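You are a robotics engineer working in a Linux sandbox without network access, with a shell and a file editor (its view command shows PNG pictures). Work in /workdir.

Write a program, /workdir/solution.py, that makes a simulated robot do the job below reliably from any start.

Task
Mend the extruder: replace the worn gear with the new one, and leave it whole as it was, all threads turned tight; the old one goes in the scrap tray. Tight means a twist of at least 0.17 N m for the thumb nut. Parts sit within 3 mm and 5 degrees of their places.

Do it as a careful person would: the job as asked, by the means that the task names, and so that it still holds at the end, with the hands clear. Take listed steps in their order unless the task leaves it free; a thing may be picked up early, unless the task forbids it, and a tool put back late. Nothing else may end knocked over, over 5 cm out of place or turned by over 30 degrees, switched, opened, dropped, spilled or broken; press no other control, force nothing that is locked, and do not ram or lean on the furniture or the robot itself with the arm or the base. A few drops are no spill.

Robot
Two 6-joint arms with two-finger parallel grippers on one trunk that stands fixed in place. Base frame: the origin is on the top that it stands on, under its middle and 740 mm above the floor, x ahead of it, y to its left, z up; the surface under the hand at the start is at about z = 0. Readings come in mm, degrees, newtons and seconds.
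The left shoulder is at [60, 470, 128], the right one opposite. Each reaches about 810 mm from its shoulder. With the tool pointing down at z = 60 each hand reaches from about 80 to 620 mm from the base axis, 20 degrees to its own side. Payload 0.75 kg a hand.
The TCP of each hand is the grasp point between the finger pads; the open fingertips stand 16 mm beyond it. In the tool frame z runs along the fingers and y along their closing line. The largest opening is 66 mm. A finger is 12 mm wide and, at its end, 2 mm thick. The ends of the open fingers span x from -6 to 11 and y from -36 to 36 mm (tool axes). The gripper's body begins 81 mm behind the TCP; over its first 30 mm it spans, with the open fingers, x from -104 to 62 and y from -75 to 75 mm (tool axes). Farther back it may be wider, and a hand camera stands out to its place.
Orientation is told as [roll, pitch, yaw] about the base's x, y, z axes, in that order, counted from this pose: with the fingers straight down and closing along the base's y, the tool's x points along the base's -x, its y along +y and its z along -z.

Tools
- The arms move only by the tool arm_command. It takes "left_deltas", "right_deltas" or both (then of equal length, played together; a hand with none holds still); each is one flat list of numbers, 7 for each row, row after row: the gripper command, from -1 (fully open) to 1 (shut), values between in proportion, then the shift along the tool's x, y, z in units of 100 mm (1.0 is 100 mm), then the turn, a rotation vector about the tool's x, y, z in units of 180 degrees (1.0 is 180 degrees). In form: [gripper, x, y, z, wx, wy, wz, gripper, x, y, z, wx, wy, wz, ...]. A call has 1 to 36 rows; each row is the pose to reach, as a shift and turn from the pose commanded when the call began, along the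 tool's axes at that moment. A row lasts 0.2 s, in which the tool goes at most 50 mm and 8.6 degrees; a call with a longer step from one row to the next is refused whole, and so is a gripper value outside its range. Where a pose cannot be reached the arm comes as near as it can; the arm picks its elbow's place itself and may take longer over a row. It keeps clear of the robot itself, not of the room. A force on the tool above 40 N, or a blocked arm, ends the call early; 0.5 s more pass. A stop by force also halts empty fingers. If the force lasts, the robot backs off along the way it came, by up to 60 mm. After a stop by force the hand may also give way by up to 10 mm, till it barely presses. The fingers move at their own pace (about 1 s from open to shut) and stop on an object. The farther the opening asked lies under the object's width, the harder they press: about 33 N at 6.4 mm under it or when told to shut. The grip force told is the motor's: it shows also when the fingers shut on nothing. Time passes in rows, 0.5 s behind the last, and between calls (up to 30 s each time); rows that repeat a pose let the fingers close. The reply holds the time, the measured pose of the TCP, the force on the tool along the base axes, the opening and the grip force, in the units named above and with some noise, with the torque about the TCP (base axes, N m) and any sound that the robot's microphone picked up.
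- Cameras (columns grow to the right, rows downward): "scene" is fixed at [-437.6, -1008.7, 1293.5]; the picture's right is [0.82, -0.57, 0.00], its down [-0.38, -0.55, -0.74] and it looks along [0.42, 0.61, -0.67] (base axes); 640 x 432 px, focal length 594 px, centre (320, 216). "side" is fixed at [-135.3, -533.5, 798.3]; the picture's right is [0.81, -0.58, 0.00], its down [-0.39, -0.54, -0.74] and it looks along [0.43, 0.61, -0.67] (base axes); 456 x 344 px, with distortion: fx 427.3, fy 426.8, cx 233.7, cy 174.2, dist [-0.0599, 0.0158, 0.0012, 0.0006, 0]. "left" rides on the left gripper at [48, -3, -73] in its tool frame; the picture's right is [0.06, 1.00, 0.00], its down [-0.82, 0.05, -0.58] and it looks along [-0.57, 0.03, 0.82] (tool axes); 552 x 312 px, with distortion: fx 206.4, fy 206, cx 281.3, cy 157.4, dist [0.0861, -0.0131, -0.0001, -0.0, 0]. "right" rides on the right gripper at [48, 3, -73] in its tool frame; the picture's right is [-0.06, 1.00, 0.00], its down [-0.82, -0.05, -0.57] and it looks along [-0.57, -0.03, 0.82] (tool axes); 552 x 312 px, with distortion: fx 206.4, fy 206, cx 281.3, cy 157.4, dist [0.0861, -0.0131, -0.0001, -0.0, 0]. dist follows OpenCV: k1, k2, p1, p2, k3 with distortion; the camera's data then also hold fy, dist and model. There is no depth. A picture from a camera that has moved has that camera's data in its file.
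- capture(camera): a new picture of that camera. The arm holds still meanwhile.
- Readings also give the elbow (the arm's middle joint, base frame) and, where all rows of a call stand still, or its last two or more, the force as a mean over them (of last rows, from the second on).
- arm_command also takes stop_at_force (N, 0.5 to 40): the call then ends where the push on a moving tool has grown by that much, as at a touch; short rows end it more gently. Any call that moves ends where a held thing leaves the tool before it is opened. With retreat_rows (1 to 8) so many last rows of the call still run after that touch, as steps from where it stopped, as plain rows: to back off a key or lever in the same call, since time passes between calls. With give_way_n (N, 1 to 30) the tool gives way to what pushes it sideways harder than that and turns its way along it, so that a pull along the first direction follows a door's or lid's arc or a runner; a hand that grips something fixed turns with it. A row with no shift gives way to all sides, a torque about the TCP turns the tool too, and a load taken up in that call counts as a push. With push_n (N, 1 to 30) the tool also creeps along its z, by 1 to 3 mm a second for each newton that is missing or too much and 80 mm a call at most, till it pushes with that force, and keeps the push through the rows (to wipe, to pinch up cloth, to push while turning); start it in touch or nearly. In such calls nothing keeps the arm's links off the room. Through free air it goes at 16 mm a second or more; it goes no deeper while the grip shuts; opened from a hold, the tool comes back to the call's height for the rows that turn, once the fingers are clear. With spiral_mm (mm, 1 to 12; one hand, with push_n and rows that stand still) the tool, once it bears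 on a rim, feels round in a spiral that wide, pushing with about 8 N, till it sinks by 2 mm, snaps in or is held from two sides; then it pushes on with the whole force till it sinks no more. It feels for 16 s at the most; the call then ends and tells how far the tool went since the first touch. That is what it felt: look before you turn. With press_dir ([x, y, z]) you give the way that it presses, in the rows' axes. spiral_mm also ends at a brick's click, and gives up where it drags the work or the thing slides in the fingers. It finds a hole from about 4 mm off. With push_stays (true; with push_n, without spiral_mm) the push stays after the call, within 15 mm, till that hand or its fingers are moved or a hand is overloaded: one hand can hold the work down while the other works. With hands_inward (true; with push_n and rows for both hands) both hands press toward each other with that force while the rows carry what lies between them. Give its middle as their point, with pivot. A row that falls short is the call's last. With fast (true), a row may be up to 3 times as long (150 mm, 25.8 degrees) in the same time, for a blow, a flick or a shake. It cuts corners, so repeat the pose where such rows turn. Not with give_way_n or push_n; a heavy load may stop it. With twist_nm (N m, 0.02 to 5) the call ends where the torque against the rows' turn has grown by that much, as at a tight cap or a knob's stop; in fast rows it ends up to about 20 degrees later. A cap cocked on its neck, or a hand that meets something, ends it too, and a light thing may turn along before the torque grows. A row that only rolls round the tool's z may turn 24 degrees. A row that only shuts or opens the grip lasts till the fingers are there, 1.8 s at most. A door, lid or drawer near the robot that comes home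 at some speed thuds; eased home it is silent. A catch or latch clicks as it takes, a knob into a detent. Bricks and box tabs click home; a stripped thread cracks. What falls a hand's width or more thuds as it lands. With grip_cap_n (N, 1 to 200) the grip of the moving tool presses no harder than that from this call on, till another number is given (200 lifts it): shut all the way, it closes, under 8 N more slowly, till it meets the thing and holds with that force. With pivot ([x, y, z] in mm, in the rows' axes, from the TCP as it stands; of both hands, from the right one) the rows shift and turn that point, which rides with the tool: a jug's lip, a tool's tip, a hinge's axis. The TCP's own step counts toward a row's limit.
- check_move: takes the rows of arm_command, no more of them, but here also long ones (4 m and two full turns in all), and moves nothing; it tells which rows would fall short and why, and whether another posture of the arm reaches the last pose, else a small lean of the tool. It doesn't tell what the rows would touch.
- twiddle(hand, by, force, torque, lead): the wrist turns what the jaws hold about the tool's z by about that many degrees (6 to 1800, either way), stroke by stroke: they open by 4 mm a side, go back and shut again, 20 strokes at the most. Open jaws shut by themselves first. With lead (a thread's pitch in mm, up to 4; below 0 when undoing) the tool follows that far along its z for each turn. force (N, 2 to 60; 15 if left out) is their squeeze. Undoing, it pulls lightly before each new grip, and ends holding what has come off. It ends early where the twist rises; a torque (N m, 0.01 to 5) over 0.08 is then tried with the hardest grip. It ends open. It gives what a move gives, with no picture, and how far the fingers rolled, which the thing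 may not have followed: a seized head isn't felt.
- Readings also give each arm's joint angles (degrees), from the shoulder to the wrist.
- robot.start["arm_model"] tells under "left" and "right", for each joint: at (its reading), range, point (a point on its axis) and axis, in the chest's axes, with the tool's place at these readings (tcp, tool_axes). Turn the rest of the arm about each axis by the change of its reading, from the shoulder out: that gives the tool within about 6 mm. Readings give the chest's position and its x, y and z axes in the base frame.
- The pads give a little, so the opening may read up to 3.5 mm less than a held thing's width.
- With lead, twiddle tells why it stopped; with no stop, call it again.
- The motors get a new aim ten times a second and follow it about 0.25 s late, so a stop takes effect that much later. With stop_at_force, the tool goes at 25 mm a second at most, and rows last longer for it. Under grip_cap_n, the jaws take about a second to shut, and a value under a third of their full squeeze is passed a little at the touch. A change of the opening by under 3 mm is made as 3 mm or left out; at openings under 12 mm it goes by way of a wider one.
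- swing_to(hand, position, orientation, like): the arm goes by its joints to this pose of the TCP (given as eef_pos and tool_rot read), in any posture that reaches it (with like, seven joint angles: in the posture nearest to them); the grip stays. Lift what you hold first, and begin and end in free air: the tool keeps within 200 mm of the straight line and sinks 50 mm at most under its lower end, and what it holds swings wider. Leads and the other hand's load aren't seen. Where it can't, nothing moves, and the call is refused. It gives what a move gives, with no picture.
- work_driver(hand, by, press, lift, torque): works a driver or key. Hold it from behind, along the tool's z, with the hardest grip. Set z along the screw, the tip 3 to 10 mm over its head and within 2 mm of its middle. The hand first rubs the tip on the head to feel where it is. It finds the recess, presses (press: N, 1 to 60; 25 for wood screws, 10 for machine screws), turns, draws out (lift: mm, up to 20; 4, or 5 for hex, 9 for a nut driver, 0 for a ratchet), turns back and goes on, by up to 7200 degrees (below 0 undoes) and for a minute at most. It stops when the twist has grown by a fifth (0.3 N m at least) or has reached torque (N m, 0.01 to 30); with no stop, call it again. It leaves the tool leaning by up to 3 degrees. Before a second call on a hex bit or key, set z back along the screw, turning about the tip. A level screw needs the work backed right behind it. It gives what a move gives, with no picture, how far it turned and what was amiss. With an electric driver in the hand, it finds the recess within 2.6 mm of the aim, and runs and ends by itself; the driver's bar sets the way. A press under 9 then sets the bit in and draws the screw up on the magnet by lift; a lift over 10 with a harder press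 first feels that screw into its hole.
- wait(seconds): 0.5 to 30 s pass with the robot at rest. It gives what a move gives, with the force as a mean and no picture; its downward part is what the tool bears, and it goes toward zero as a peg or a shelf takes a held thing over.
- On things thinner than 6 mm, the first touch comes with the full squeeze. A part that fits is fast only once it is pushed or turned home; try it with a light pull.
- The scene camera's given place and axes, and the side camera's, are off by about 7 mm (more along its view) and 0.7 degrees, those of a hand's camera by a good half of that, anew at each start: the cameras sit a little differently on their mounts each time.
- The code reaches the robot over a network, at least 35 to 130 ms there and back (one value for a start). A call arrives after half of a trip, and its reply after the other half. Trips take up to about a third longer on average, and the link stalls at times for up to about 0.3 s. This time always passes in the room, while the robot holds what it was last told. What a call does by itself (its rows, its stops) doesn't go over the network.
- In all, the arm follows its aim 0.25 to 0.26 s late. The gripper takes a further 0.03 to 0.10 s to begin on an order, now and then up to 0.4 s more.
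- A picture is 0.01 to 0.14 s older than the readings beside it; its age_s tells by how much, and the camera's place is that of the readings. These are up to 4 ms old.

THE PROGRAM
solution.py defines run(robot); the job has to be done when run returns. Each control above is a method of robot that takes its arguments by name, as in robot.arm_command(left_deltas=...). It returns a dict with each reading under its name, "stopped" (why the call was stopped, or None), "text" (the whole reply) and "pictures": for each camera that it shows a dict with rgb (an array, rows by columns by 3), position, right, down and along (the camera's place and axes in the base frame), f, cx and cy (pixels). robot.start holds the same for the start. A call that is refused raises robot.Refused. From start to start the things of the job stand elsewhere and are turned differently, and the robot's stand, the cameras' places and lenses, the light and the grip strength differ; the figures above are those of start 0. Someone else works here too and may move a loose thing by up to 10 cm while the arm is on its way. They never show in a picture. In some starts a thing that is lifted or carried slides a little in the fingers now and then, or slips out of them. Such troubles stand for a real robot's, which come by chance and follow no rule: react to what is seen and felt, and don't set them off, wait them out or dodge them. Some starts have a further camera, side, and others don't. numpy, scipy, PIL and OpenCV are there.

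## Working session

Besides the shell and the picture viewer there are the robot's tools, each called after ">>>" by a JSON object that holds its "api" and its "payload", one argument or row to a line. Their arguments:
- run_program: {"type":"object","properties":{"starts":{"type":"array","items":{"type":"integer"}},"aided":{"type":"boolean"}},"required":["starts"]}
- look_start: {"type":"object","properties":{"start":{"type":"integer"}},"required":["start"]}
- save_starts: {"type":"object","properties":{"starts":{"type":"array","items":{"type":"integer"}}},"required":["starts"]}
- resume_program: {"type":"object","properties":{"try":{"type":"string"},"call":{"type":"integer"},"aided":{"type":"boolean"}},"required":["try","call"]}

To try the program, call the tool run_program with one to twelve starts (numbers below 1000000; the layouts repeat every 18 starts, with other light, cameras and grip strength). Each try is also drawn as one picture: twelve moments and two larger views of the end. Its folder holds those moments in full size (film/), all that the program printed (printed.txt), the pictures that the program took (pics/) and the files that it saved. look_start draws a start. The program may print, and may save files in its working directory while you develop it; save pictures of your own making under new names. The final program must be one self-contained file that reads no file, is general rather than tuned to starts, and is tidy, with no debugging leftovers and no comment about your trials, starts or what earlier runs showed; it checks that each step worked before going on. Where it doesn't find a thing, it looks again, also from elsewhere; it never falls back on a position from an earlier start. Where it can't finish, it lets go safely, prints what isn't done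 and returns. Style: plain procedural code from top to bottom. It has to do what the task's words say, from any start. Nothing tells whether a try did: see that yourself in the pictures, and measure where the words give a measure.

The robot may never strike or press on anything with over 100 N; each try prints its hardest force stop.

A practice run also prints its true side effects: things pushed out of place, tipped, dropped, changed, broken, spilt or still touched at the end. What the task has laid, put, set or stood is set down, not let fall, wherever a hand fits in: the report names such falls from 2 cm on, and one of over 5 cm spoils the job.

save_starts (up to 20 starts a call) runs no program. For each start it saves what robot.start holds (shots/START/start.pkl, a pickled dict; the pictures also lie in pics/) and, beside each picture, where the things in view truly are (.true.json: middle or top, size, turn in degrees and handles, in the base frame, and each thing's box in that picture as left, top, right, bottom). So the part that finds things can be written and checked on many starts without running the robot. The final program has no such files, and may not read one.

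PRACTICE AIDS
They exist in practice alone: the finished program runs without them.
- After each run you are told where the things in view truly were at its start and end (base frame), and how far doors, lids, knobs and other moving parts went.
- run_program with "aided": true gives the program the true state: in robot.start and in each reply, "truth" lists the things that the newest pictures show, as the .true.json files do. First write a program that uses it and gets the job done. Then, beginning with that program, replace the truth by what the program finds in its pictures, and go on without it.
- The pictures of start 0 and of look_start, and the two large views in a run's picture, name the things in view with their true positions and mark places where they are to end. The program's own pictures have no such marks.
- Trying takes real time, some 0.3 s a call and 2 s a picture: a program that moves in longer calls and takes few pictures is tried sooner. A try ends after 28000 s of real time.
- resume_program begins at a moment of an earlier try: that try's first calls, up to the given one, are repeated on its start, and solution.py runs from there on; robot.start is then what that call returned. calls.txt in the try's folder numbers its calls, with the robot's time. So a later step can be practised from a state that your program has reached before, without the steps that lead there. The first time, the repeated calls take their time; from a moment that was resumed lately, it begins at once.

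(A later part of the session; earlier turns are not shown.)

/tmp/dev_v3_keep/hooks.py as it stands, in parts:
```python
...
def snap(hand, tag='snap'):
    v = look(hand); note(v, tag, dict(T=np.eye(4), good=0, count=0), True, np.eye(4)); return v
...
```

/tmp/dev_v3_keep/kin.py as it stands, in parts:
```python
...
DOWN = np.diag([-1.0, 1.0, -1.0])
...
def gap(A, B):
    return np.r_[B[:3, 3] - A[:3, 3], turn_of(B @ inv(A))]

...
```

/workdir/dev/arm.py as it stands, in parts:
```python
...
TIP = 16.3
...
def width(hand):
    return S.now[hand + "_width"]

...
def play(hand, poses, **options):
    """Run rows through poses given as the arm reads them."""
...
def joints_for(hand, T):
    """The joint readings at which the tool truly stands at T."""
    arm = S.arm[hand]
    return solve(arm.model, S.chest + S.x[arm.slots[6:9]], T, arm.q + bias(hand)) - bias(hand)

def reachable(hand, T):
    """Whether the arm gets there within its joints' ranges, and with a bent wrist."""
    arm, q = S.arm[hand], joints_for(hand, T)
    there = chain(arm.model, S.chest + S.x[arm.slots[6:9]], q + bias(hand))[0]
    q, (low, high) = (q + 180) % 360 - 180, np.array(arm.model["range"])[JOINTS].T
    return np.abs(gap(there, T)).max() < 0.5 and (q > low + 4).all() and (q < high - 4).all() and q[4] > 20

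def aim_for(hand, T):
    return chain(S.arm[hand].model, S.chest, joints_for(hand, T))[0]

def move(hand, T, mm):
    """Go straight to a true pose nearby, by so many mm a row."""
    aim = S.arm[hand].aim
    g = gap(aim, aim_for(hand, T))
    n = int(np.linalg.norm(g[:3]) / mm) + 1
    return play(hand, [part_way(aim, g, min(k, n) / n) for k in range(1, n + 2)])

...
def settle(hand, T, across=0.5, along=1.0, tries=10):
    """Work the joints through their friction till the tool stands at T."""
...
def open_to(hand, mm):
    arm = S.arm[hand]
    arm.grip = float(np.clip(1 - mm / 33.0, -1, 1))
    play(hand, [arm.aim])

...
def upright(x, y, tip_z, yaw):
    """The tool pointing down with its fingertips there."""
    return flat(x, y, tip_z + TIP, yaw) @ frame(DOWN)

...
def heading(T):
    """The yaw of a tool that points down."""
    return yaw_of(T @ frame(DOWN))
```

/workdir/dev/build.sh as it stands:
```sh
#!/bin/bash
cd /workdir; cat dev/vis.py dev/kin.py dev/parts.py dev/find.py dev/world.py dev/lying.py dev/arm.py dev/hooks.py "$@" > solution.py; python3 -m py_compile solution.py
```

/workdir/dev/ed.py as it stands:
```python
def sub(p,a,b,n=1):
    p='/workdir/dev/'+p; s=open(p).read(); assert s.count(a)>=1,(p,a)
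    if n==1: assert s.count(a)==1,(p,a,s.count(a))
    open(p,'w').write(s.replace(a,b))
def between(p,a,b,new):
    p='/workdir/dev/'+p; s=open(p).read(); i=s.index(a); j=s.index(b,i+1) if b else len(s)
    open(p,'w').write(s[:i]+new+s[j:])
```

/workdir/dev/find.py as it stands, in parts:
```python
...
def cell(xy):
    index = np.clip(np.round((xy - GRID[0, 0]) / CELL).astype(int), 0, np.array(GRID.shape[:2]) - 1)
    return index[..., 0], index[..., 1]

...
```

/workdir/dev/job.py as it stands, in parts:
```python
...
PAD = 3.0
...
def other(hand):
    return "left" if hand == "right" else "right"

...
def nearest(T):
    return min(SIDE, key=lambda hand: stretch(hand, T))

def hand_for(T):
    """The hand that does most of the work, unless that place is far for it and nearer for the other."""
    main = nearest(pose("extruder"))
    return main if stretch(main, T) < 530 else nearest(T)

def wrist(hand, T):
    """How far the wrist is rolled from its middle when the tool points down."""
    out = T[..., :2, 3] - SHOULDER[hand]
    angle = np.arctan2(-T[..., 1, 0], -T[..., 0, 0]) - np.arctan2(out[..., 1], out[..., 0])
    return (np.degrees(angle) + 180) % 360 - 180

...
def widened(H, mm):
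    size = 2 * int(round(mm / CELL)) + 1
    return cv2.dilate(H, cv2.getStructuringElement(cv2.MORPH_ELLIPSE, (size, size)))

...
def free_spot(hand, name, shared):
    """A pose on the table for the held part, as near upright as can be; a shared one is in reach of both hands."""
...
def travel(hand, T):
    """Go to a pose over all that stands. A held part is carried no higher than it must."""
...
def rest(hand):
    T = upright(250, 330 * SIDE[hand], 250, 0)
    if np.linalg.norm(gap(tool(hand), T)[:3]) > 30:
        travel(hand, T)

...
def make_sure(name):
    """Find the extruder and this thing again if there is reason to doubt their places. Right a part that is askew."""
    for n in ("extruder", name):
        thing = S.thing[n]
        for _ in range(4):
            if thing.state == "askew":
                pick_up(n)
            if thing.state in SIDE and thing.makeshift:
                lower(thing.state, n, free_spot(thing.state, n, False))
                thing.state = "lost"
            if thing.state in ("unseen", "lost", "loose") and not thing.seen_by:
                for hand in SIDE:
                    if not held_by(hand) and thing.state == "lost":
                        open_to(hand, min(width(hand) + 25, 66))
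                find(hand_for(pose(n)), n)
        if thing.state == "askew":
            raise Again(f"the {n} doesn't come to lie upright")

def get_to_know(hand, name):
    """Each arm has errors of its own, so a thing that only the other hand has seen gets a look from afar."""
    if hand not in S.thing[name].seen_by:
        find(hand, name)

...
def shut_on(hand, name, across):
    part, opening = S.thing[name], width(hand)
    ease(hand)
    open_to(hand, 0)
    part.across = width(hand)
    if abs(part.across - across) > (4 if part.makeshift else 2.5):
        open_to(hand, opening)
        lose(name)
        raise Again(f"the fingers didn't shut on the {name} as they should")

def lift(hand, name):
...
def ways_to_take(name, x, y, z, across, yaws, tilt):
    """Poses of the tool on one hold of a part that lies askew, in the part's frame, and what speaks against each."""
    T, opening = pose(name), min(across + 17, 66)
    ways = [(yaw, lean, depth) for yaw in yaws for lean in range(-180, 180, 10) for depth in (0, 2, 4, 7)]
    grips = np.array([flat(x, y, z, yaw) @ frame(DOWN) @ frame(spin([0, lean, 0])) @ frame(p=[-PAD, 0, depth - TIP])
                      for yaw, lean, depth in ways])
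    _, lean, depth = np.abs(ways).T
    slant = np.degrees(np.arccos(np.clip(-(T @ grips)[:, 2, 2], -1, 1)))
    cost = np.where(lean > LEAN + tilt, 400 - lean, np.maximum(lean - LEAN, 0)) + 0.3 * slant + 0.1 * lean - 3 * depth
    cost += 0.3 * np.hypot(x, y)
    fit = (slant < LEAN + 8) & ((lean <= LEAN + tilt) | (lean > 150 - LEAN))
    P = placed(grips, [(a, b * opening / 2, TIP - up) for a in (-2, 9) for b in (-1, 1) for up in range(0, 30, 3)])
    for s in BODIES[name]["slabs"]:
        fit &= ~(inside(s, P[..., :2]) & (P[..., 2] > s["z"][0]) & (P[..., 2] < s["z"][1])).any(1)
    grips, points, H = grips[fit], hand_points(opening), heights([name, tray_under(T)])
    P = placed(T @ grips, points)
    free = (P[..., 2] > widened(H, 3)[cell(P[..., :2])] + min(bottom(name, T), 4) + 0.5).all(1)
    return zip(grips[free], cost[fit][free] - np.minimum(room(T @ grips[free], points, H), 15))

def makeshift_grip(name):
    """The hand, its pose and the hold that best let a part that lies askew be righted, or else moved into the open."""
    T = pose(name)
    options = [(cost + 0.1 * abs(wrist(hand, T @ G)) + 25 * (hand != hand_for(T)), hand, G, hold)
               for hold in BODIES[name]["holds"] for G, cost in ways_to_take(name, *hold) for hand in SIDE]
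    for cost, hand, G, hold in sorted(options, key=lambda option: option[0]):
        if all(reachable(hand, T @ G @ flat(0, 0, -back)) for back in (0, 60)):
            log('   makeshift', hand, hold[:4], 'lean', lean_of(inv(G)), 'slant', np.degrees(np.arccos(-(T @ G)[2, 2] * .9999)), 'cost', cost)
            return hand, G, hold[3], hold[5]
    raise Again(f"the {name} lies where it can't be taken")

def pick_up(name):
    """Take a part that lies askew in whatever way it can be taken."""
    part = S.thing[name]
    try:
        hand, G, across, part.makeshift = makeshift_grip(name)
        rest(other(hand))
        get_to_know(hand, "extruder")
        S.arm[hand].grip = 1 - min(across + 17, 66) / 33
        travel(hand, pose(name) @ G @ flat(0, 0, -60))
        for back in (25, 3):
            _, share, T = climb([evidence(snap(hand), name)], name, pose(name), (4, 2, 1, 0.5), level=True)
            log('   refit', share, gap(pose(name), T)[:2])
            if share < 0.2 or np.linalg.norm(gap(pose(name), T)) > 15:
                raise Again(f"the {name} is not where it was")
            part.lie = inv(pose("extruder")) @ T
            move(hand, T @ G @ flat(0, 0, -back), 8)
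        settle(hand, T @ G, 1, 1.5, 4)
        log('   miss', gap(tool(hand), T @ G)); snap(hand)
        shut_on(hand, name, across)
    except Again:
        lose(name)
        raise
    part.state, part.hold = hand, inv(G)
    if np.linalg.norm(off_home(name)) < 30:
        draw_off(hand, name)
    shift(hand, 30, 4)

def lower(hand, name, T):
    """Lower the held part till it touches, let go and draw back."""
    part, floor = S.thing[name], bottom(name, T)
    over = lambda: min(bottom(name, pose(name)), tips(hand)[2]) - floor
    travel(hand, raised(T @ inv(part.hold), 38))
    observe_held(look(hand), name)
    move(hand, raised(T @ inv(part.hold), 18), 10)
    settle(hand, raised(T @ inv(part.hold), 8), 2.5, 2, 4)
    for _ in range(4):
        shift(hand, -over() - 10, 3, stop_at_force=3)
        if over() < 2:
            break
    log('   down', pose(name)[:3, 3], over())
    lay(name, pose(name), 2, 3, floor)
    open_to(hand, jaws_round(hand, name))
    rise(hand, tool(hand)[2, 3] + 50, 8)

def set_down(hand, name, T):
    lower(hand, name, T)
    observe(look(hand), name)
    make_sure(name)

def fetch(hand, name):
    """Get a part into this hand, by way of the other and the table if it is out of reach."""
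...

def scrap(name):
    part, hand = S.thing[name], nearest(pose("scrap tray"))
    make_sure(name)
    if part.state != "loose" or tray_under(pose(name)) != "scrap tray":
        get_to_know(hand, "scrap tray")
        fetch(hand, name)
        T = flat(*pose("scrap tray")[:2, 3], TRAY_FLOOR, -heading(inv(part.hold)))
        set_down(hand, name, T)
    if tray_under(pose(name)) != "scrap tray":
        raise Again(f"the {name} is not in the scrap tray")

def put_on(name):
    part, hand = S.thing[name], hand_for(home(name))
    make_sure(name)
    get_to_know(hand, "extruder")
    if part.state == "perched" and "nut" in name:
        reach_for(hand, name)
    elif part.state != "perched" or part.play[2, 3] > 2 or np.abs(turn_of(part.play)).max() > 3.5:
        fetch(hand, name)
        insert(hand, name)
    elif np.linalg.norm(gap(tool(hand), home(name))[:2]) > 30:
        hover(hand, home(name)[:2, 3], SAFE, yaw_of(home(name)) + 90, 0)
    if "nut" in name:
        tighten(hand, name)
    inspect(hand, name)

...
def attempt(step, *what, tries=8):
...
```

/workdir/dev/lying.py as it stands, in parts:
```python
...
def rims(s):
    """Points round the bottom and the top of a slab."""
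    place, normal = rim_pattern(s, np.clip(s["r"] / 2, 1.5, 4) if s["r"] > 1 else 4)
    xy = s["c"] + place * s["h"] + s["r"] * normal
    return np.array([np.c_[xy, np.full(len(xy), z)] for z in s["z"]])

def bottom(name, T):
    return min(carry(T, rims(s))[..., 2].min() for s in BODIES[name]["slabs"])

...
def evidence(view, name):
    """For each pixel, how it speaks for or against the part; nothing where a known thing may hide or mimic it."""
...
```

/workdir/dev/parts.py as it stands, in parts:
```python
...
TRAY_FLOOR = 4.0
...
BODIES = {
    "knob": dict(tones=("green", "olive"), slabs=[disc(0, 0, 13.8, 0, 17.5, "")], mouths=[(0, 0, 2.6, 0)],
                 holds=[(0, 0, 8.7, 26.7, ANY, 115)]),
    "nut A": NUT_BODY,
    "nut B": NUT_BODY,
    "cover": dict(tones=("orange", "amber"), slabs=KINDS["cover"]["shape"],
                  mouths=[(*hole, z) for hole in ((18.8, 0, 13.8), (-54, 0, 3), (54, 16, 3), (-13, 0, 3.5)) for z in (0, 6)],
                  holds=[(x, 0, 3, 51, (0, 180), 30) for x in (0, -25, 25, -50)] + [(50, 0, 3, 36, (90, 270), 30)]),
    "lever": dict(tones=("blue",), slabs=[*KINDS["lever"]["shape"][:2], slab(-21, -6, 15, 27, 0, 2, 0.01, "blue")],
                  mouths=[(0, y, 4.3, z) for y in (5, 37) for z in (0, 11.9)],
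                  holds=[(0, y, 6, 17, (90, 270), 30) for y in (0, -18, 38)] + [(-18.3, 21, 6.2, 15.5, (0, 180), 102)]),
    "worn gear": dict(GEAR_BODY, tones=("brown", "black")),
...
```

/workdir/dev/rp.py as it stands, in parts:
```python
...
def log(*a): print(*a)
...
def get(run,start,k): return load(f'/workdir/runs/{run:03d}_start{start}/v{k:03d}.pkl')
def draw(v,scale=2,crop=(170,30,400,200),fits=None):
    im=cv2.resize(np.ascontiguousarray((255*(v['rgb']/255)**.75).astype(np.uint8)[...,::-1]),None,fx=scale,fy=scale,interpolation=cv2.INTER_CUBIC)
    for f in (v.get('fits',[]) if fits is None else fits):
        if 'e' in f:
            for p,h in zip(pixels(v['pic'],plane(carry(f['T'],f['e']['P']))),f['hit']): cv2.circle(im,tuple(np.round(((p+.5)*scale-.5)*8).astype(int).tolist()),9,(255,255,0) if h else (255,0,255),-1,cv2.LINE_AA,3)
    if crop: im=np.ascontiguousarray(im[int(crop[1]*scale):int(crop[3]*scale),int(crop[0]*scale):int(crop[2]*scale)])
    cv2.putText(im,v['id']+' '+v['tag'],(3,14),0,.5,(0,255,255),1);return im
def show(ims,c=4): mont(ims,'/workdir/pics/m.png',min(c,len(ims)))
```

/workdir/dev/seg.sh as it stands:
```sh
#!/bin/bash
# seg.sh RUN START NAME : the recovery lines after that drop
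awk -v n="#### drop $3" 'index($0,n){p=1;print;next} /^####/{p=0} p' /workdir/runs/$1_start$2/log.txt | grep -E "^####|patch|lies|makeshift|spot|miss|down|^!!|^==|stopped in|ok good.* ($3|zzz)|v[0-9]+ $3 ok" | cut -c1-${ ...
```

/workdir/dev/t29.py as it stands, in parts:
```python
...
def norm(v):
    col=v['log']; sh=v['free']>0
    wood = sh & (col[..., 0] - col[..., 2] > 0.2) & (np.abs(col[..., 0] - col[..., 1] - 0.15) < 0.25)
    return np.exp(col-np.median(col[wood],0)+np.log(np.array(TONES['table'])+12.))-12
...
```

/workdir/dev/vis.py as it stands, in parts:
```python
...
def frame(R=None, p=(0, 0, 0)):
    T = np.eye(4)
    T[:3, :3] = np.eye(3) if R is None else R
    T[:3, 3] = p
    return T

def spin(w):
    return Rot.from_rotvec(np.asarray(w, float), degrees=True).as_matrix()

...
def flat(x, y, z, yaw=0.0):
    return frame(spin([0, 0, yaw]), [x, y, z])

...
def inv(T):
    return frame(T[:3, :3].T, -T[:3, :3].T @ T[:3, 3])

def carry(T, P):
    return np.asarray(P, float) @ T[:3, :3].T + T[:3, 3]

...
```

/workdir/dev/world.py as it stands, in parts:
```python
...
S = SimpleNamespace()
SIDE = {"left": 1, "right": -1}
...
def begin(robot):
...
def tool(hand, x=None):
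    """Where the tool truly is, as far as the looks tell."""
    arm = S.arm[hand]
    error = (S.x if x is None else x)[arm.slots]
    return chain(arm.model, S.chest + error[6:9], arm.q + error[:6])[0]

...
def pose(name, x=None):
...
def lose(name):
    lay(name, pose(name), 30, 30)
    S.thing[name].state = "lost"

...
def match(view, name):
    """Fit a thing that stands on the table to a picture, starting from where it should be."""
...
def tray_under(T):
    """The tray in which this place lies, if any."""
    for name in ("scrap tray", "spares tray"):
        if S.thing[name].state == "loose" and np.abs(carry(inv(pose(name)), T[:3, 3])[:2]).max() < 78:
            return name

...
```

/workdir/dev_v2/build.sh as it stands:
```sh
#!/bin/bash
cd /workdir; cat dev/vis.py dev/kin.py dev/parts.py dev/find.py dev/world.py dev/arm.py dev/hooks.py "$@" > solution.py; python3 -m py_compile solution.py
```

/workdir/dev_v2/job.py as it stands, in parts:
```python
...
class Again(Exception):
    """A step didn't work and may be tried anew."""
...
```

```bash
cd /workdir/runs/027_start16; sed -n 216,340p log.txt | grep -v -E "fits|extruder ok" | cut -c1-175 | awk 'NR<16 || !/ F \[/ || /w (1|2)[0-9]\.| w [0-9]\./' | head -70
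```

```text
  v35 nut A ok good 0.74 n 39 sur 0.7 d [-0.4  0.2  0.1  0.  -0.1 -0. ]
   play [-0.4  0.2  5.3] [ 0.  -0.1 -0. ]
311.6 l [-66.4   0.2  92.7] F [ 0.  -2.   0.9] Mz 0.01 q6 -130 w 36.3   
313.0 l [-66.6  -0.4  92.9] F [-0.9  1.5 -0.8] Mz 0.06 q6 -130 w 22.6   
316.3 l [-66.4   0.3  93. ] F [-0.2  1.  -0.7] Mz 0.03 q6 139 w 22.6   
317.7 l [-67.   -0.1  95.4] F [ 1.8 -2.4 -7.1] Mz -0.03 q6 140 w 22.6   
319.1 l [-67.9  -1.  100.7] F [ 0.2 -0.4 -5.8] Mz 0.01 q6 140 w 22.6   
320.4 l [-68.2  -1.3 104.9] F [ 2.5 -1.5 -7.6] Mz -0.01 q6 140 w 22.6   
322.3 l [-68.   -0.9 115.4] F [-0.7  1.1 -0.3] Mz 0.0 q6 140 w 0.0  stopped in row 4 (left hand): the held thing left the tool; the commanded pose is now the measured one ['he
!! the nut A slipped out of the fingers
== again_322 322.3
323.3 l [-68.   -0.9 115.5] F [-0.8  1.3 -1.4] Mz 0.03 q6 140 w 12.1   
324.6 l [-67.9  -0.9 115.5] F [-1.5  2.1 -0.4] Mz 0.03 q6 140 w 36.9   
325.4 r [537.5  -5.6 250.3] F [-0.6  0.2  0.5] Mz 0.04 q6 37 w 66.0   
327.1 l [-69.4  -2.1 132.8] F [ 0.7 -1.2 -5.8] Mz 0.01 q6 140 w 36.9   
  v36 nut A NO good 0.33 n 8 sur 1.0 d [ 0.5  0.1  5.2  0.  -0.   0. ]
   play [0.  0.  5.2] [0. 0. 0.]
   patch -0.0059254390129467645 [205. 275.   8.]
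  v37 nut A NO good 0.09 n 3 sur 0.2 d [-0.  -0.1 -1.4 -0.  -0.   0. ]
   play [0.  0.  5.2] [0. 0. 0.]
   patch 0.6836870486990709 [115. 285.  20.]
   lies 0.8520671647850006 [107.1 293.9  10.8] tilt 87.62655234793196
   makeshift left (0, 0, 8, 22.5) lean -89.99999999999999 slant 6.179633080755308 cost 38.82528036477697
  v41 snap ok good 0.00 n 0 sur 0.0 d [0. 0. 0. 0. 0. 0.]
   refit 0.9475630837545815 [0. 0.]
  v42 snap ok good 0.00 n 0 sur 0.0 d [0. 0. 0. 0. 0. 0.]
   refit 0.9761890058234381 [0. 0.]
   miss [ 0.9  0.4  0.2  0.2 -0.1 -0.1]
  v43 snap ok good 0.00 n 0 sur 0.0 d [0. 0. 0. 0. 0. 0.]
377.1 l [-84.7 -90.6   4.2] F [-0.3 -2.6  0.5] Mz -0.09 q6 27 w 22.9   
379.6 l [-87.4 -91.6  31.3] F [ 0.4 -1.5 -8.4] Mz -0.1 q6 26 w 22.9   
   spot nut A [247.5 352.5] wrist -87.92599912470597 clear [30.] cost 126.91435927559345
385.0 l [-85.8 -93.2 161. ] F [ 1.1 -1.  -5.6] Mz -0.03 q6 22 w 22.3   
389.7 l [-133.6   44.4  135.1] F [0. 0. 4.] Mz -0.19 q6 -123 w 22.3   
392.2 l [-133.4   45.5   50.3] F [0.8 0.9 3.7] Mz -0.2 q6 -134 w 22.3   
393.6 l [-133.    45.9   29.4] F [0.9 0.7 5. ] Mz -0.2 q6 -137 w 22.3   
394.8 l [-133.7   43.3   19.7] F [0.7 1.3 2.9] Mz -0.11 q6 -138 w 22.3   
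396.1 l [-134.7   43.    16.3] F [2.  0.4 4.3] Mz -0.16 q6 -138 w 22.3   
397.3 l [-134.6   43.3   15. ] F [ 5.1 -0.2  1.7] Mz -0.02 q6 -139 w 22.3 {'stop_at_force': 3} stopped in row 3 (left hand): the force on the tool changed by as much as was as
398.4 l [-134.5   43.3   15. ] F [5.1 1.  1. ] Mz -0.03 q6 -139 w 22.3 {'stop_at_force': 3} stopped in row 2 (left hand): the force on the tool changed by as much as was asked
399.5 l [-134.3   43.4   14.9] F [ 3.8 -1.2  1.1] Mz 0.01 q6 -139 w 22.3 {'stop_at_force': 3} stopped in row 2 (left hand): the force on the tool changed by as much as was ask
400.6 l [-134.2   43.4   14.9] F [5.9 0.8 0.3] Mz -0.07 q6 -139 w 22.3 {'stop_at_force': 3} stopped in row 2 (left hand): the force on the tool changed by as much as was asked
   down [247.8 354.7  13.7] 6.3625538923889895
  v44 nut A NO good 0.03 n 1 sur 0.1 d [ 0.   0.   1.9 -0.   0.   0. ]
   play [0.  0.  5.2] [0. 0. 0.]
   patch 0.6465262705154872 [240. 355.  14.]
   lies 0.8821813771813439 [245.4 354.5  -1.5] tilt 1.5615466093375
  v47 nut A ok good 1.00 n 35 sur 0.1 d [ 0.3  0.2 -0.2  0.   0.1  0. ]
  v48 nut A ok good 1.00 n 39 sur 0.8 d [ 0.4 -0.4  0.2 -0.6  0.2  0. ]
  v49 nut A ok good 0.98 n 45 sur 1.5 d [-0.  -0.1  1.   0.2  0.7  0. ]
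  v50 nut A ok good 0.96 n 45 sur 1.1 d [ 0.2 -0.2  0.5  0.2  0.3  0. ]
  v51 nut A ok good 0.96 n 54 sur 0.9 d [ 0.  -0.1  0.   0.   1.   0. ]
  v52 nut A NO good 0.00 n 0 sur 0.0 d [-0. -0.  0.  0.  0.  0.]
   play [0.  0.  5.2] [0. 0. 0.]
467.9 l [-119.9   26.5   27.8] F [-2.3  3.  -1.3] Mz -0.08 q6 -123 w 0.0   
!! the fingers didn't shut on the nut A as they should
== again_469 469.1
```

```bash
cd /workdir/dev; sed -i 's/patch|lies|/patch|lies|refit|/' seg.sh; sh seg.sh 027 12 "nut A" 6; sh seg.sh 027 23 "lever" 9;  sh seg.sh 027 17 "lever" 16; sh seg.sh 027 18 "worn gear" 40 | grep -E "lies|makes|down|!!"; sh seg.sh 027 20 "lever" 60 | grep -E "lies|makes|down|!!" | head -12
```

```text
#### drop nut A [-93, -100, 7] t180
== drop_nutA 240.1
   patch 0.6637817959710561 [340. 215.   8.]
   lies 0.959806787713604 [343.2 214.4  11.8] tilt 178.538671671762
   makeshift left (0, 0, 8, 22.5) lean 150.0 slant 31.456592533162652 cost 127.12419175185725
   refit -0.08179174239453108 [ 0.5 -1. ]
#### drop lever [30, -109, 6] t180
== drop_lever 1312.3
   patch 0.6705117883071321 [145.  65.  20.]
   lies 0.7350922295828499 [144.9  86.9  10.6] tilt 175.2574845215488
   makeshift left (0, 0, 6, 17) lean -180.0 slant 4.811083569825111 cost 218.87971647091655
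   refit 0.826712305627999 [0. 0.]
   refit 0.871107962959502 [0.  0.5]
   miss [ 0.2 -0.1 -1.   0.5  0.1 -0.1]
   spot lever [135.  90.] wrist 138.83511982245142 clear [30.] cost 175.22244581283957
#### drop lever [126, -48, 11] t172
== drop_lever 920.1
   patch 0.6909236973860049 [190.  90.  26.]
   lies 0.7388717672947013 [174.2  78.1  17.9] tilt 168.69582670399103
   makeshift left (0, 0, 6, 17) lean -180.0 slant 11.332800391754073 cost 212.8612621862734
   refit 0.8491343503644805 [-0.5 -0.5]
   refit 0.8695673029582678 [0.  0.5]
   miss [ 0.  -0.3  0.6  0.1  0.  -0.2]
   spot lever [122.5 140. ] wrist 19.275551462528853 clear [30.] cost 146.44624137357314
999.5 l [ 141.6 -118.3    0.1] F [ 0.  -0.5 -1.9] Mz -0.09 q6 18 w 16.7 {'stop_at_force': 3} stopped in row 5 (left hand): the force on the tool chang
   down [120.5 142.8  13.1] 0.11783705071426809
   patch 0.7108320764076087 [110. 160.   8.]
   lies 0.7035714006548213 [120.2 143.7  12.2] tilt 179.195232441215
   makeshift left (0, 0, 6, 17) lean -180.0 slant 1.1420069430918165 cost 213.09958909250565
   refit 0.7985159421677023 [0.5 0. ]
   refit 0.790585475646505 [-0.5  0. ]
   lies -0.04689638052009544 [299.6 175.7 -44.7] tilt 78.88058074426831
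   lies -0.2086953908498243 [314.7 187.6  -3.7] tilt 85.26926055928298
   lies 1.1317883469443601 [ 431.7 -104.    22.8] tilt 150.07474812184552
   makeshift right (0, 0, 4, 45) lean 109.99999999999999 slant 40.760027730383456 cost 68.9437193435465
!! the worn gear is not where it was
   lies 1.002178813765086 [ 428.7 -118.6   16.8] tilt 17.300012061829815
   makeshift right (0, 0, 4, 45) lean 9.999999999999998 slant 7.566261687833279 cost -22.325867597554943
   down [247.4 -44.3  23.3] 19.983437283210595
   lies 0.9007524516044703 [256.6 -40.4  15.3] tilt 38.055968364545755
   makeshift right (0, 0, 4, 45) lean -29.999999999999996 slant 11.605793028094403 cost -26.083126952035478
   down [249.2 -40.6  14.5] 14.020897546407117
   lies 1.2488706882826637 [250.7 -42.   21.9] tilt 178.58897673403723
   makeshift right (0, 0, 4, 45) lean 140.0 slant 41.211434143697076 cost 95.35119749592745
   lies 0.9062222680721435 [365.  130.4  67.6] tilt 173.59585769345372
   makeshift left (0, 38, 6, 17) lean -180.0 slant 6.454988329263481 cost 229.70247402016335
   down [267.8 237.6  12.8] -0.23741230422895754
   lies 0.6867853501709513 [267.7 237.3  11.3] tilt 170.2209450357409
   makeshift left (0, 0, 6, 17) lean -180.0 slant 9.812242367200652 cost 221.08101173753076
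   down [369.5 266.4  15.5] 3.3808298249929827
   lies 0.737406773266987 [372.6 265.3  10.3] tilt 170.17409299973787
   makeshift left (0, -18, 6, 17) lean -180.0 slant 9.858933572104709 cost 219.6791213303596
   down [385.7 257.3  13.7] 1.74112715293818
   lies 0.7302093481523311 [381.5 260.2  11.2] tilt 171.6165598340928
!! the lever doesn't come to lie upright
   makeshift left (0, 0, 6, 17) lean -180.0 slant 8.42222945041924 cost 219.73333350677404
```

```bash
cd /workdir/dev; cat > t31.py <<'EOF'
from cases import *
import re
ims=[]
for st,name in ((12,'nut A'),(23,'lever'),(17,'lever'),(18,'worn gear')):
    L=open(f'/workdir/runs/027_start{st}/log.txt').read().split('\n')
    i=[k for k,l in enumerate(L) if l.startswith(f'!! the {name} is not where')][0]
    k=int(re.match(r'  v(\d+)',L[i-2])[1]); print(st,L[i-1])
    v=get(27,st,k); s=evidence(v,name); v['tag']=name
    P=np.vstack([rims(q).reshape(-1,3) for q in BODIES[name]['slabs']]); f=[dict(T=s['back']@pose(name),e=dict(P=P),hit=np.ones(len(P)))]
    ims+=[draw(v,1,None,f),draw(dict(v,rgb=np.dstack([s['votes']*127+127]*3)),1,None,[])]
show(ims,2)
EOF
python3 t31.py
```

```text
12    refit -0.08179174239453108 [ 0.5 -1. ]
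23    refit 0.1986195784878514 [ 1. -1.]
17    refit 0.0006414698495139293 [ 79.5 -18.5]
18    refit -0.6370165820083359 [0. 6.]
```

View /workdir/pics/m.png

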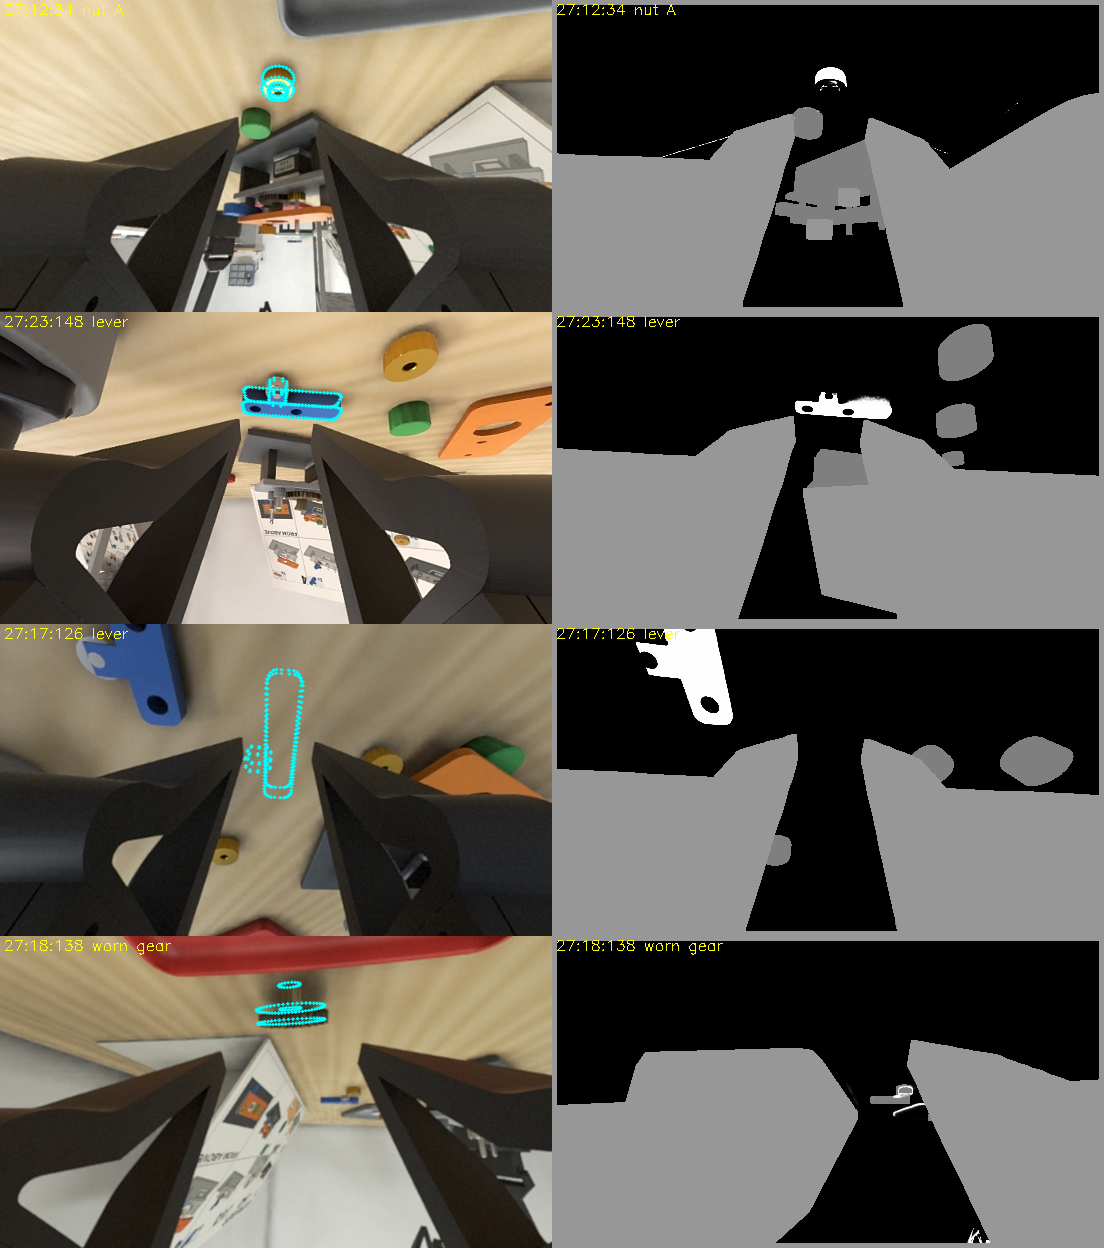

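```bash
cd /workdir/dev; python3 - <<'EOF'
from ed import *
sub('parts.py','''holds=[(x, 0, 3, 51, (0, 180), 30) for x in (0, -25, 25, -50)] + [(50, 0, 3, 36, (90, 270), 30)]),''','''holds=[(x, 0, 3, 51, (0, 180), 30) for x in (45, 25, 0, -25, -50)] + [(50, 0, 3, 36, (90, 270), 30)]),''')
sub('parts.py','''for y in (0, -18, 38)] + [(-18.3, 21, 6.2, 15.5, (0, 180), 102)]),''','''for y in (-17, 0, 38)] + [(-18.3, 21, 6.2, 15.5, (0, 180), 30)]),''')
sub('job.py','''widened(H, 3)[cell(P[..., :2])] + min(bottom(name, T), 4) + 0.5).all(1)''','''np.maximum(widened(H, 3)[cell(P[..., :2])] - 1.5, min(bottom(name, T), 4)) + 0.5).all(1)''')
sub('job.py','''            if share < 0.2 or np.linalg.norm(gap(pose(name), T)) > 15:
                raise Again(f"the {name} is not where it was")
            part.lie = inv(pose("extruder")) @ T
''','''            if np.linalg.norm(gap(pose(name), T)) > 15:
                raise Again(f"the {name} is not where it was")
            T = T if share > 0.4 else pose(name)
            part.lie = inv(pose("extruder")) @ T
''')
sub('job.py','''    options = [(cost + 0.1 * abs(wrist(hand, T @ G)) + 25 * (hand != hand_for(T)), hand, G, hold)
               for hold''','''    options = [(cost - 80 * passable(name, inv(G)) + 0.1 * abs(wrist(hand, T @ G)) + 25 * (hand != hand_for(T)), hand, G, hold)
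               for hold''')
sub('job.py','''def makeshift_grip(name):''','''def passable(name, hold):
    """Whether a part that is held so is upside down, with its first hold free for the other hand."""
    return hold[2, 2] > 0.85 and carry(hold, BODIES[name]["holds"][0][:3])[0] < -35

def makeshift_grip(name):''')
sub('job.py','''    part.across = width(hand)
    if abs(part.across - across) > (4 if part.makeshift else 2.5):
        open_to(hand, opening)
        lose(name)
        raise Again(f"the fingers didn't shut on the {name} as they should")
''','''    if abs(width(hand) - across) > (4 if part.makeshift else 2.5):
        open_to(hand, opening)
        if part.state not in SIDE:
            lose(name)
        raise Again(f"the fingers didn't shut on the {name} as they should")
    part.across = width(hand)
''')
sub('job.py','''def lower(hand, name, T):''','''def swing(hand, degrees):
    """Swing the tool about the wrist."""
    T = tool(hand) @ flat(0, 0, -200)
    for part in np.linspace(0, degrees, 16)[1:].reshape(3, 5):
        play(hand, [aim_for(hand, T @ frame(spin([0, a, 0])) @ flat(0, 0, 200)) for a in part])

def turn_over(name):
    """Pass a part that is held upside down to the other hand, which takes it from its upper side."""
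    part, raised_hands = S.thing[name], []
    giver, taker, (*end, across, _, _) = part.state, other(part.state), BODIES[name]["holds"][0]
    get_to_know(taker, "extruder")
    rest(taker)
    try:
        for hand in (giver, taker):
            point = (250, 20 * SIDE[hand], 290) if hand == giver else carry(pose(name), end)
            T = flat(*point, -90 * SIDE[hand]) @ frame(DOWN) @ frame(spin([0, -70, 0])) @ flat(-PAD, 0, 9 - TIP)
            travel(hand, T @ flat(0, 0, -240 if hand == taker else -200) @ frame(spin([0, 70, 0])) @ flat(0, 0, 200))
            raised_hands.append(hand)
            swing(hand, -70)
        open_to(taker, 66)
        move(taker, T @ flat(0, 0, -40), 10)
        snap(taker)
        move(taker, T, 8)
        settle(taker, T, 2, 2, 3)
        snap(taker)
        shut_on(taker, name, across)
        part.state, part.hold = taker, inv(tool(taker)) @ pose(name)
        open_to(giver, 66)
    finally:
        for hand in sorted(raised_hands, key=lambda hand: hand == part.state):
            move(hand, tool(hand) @ flat(0, 0, -40), 10)
            swing(hand, np.degrees(np.arccos(-tool(hand)[2, 2])))
    rest(giver)

def lower(hand, name, T):''')
sub('job.py','''                pick_up(n)
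''','''                pick_up(n)
                if passable(n, thing.hold):
                    turn_over(n)
''')
between('job.py','def scrap(','def put_on(','''def scrap(name):
    part, hand = S.thing[name], nearest(pose("scrap tray"))
    make_sure(name)
    get_to_know(hand, "scrap tray")
    fetch(hand, name)
    set_down(hand, name, flat(*pose("scrap tray")[:2, 3], TRAY_FLOOR, -heading(inv(part.hold))))
    if tray_under(pose(name)) != "scrap tray":
        raise Again(f"the {name} is not in the scrap tray")

''')
EOF
cat > t32.py <<'EOF'
from rp import *
v=get(27,21,60)
for hand in SIDE:
  for point in ((250,20*SIDE[hand],290),(250,-5*SIDE[hand],335),(250,0,385)):
    T = flat(*point, -90 * SIDE[hand]) @ frame(DOWN) @ frame(spin([0, -70, 0])) @ flat(-PAD, 0, 9 - TIP)
    W=T@flat(0,0,-240); A=W@frame(spin([0,70,0]))@flat(0,0,200); arm=S.arm[hand]
    arm.q=joints_for(hand,upright(250,330*SIDE[hand],250,0)); arm.q=joints_for(hand,A); print(hand,A[:3,3],arm.q.round())
    for a in (47,23,0):
        arm.q=joints_for(hand,W@frame(spin([0,a,0]))@flat(0,0,200)); print('    ',arm.q.round())
    print('    ',joints_for(hand,T).round(),reachable(hand,T))
EOF
python3 t32.py
```

```text
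left [250.   251.36 177.4 ] [ 49. -12. 113.   1.  81. -39.]
     [ 49. -12. 113.  18.  64. -45.]
     [ 49. -12. 113.  41.  50. -59.]
     [ 49. -12. 113.  73.  42. -82.]
     [ 53.  -6. 109.  75.  37. -83.] True
left [250.   226.36 222.4 ] [ 52.  -9. 101.   1.  89. -36.]
     [ 52.  -9. 101.  16.  72. -39.]
     [ 52.  -9. 101.  35.  55. -49.]
     [ 52.  -9. 101.  62.  43. -68.]
     [ 56.  -3.  98.  63.  38. -68.] True
left [250.   231.36 272.4 ] [ 51. -10.  92.   1.  99. -37.]
     [ 51. -10.  92.  15.  81. -37.]
     [ 51. -10.  92.  32.  63. -43.]
     [ 51. -10.  92.  54.  49. -56.]
     [ 55.  -4.  89.  53.  44. -56.] True
right [ 250.   -251.36  177.4 ] [ 49. -12. 114.   1.  77. -40.]
     [ 49. -12. 113.  18.  60. -46.]
     [ 49. -12. 113.  42.  46. -59.]
     [ 49. -12. 113.  73.  38. -82.]
     [ 53.  -6. 110.  75.  33. -84.] True
right [ 250.   -226.36  222.4 ] [ 52.  -9. 102.   1.  85. -37.]
     [ 52.  -9. 102.  16.  68. -40.]
     [ 52.  -9. 102.  36.  51. -49.]
     [ 52.  -9. 102.  63.  39. -68.]
     [ 56.  -4.  98.  63.  34. -68.] True
right [ 250.   -231.36  272.4 ] [ 51. -10.  93.   1.  95. -37.]
     [ 51. -10.  93.  16.  77. -38.]
     [ 51. -10.  93.  33.  59. -44.]
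     [ 51. -10.  93.  55.  44. -57.]
     [ 55.  -4.  90.  54.  40. -56.] True
```

```bash
cd /workdir/dev; cat > x10.py <<'EOF'
def run(robot):
    begin(robot); attempt(survey)
    names = {'cover': 'extruder cover', 'lever': 'idler lever'}
    def true(name):
        c = [u for u in robot.capture(camera='scene')['truth'] + robot.capture(camera='left')['truth'] + robot.capture(camera='right')['truth'] if u['name'] == names[name] and 'centre' in u]
        return c[0]['tilt'] if c else None
    for name in ('knob', 'nut A', 'nut B'): attempt(take_off, name)
    for name in names:
        part = S.thing[name]; attempt(take_off, name)
        try:
            hand = hand_for(pose(name)); part.state, part.lie = 'askew', inv(pose('extruder')) @ pose(name)
            keep, BODIES[name]['holds'] = BODIES[name]['holds'], BODIES[name]['holds'][:1] + [h[:4] + ((y,), 30) for h in BODIES[name]['holds'][2:3] for y in h[4]]
            global passable
            real = passable; passable = lambda n, hold: carry(hold, BODIES[n]["holds"][0][:3])[0] < -35 and hold[2, 2] < -.98
            try: pick_up(name); ok = passable(name, part.hold)
            finally: BODIES[name]['holds'], passable = keep, real
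            log('#### flip', name, ok)
            if ok: turn_over(name)
            lower(part.state, name, free_spot(part.state, name, False)); part.state = 'lost'
        except Again as e: print(name, 'harness', e)
        t0, a, err = S.now['time'], true(name), ''
        log('#### drop', name, [0, 0, 0], f't{a}')
        try: attempt(make_sure, name, tries=2)
        except Again as e: err = str(e)
        print(name, a, '->', part.state, true(name), f"{S.now['time'] - t0:.0f}s", err)
    attempt(clear_hands)
EOF
./build.sh dev/job.py dev/x10.py
```

```text
(no output)
```

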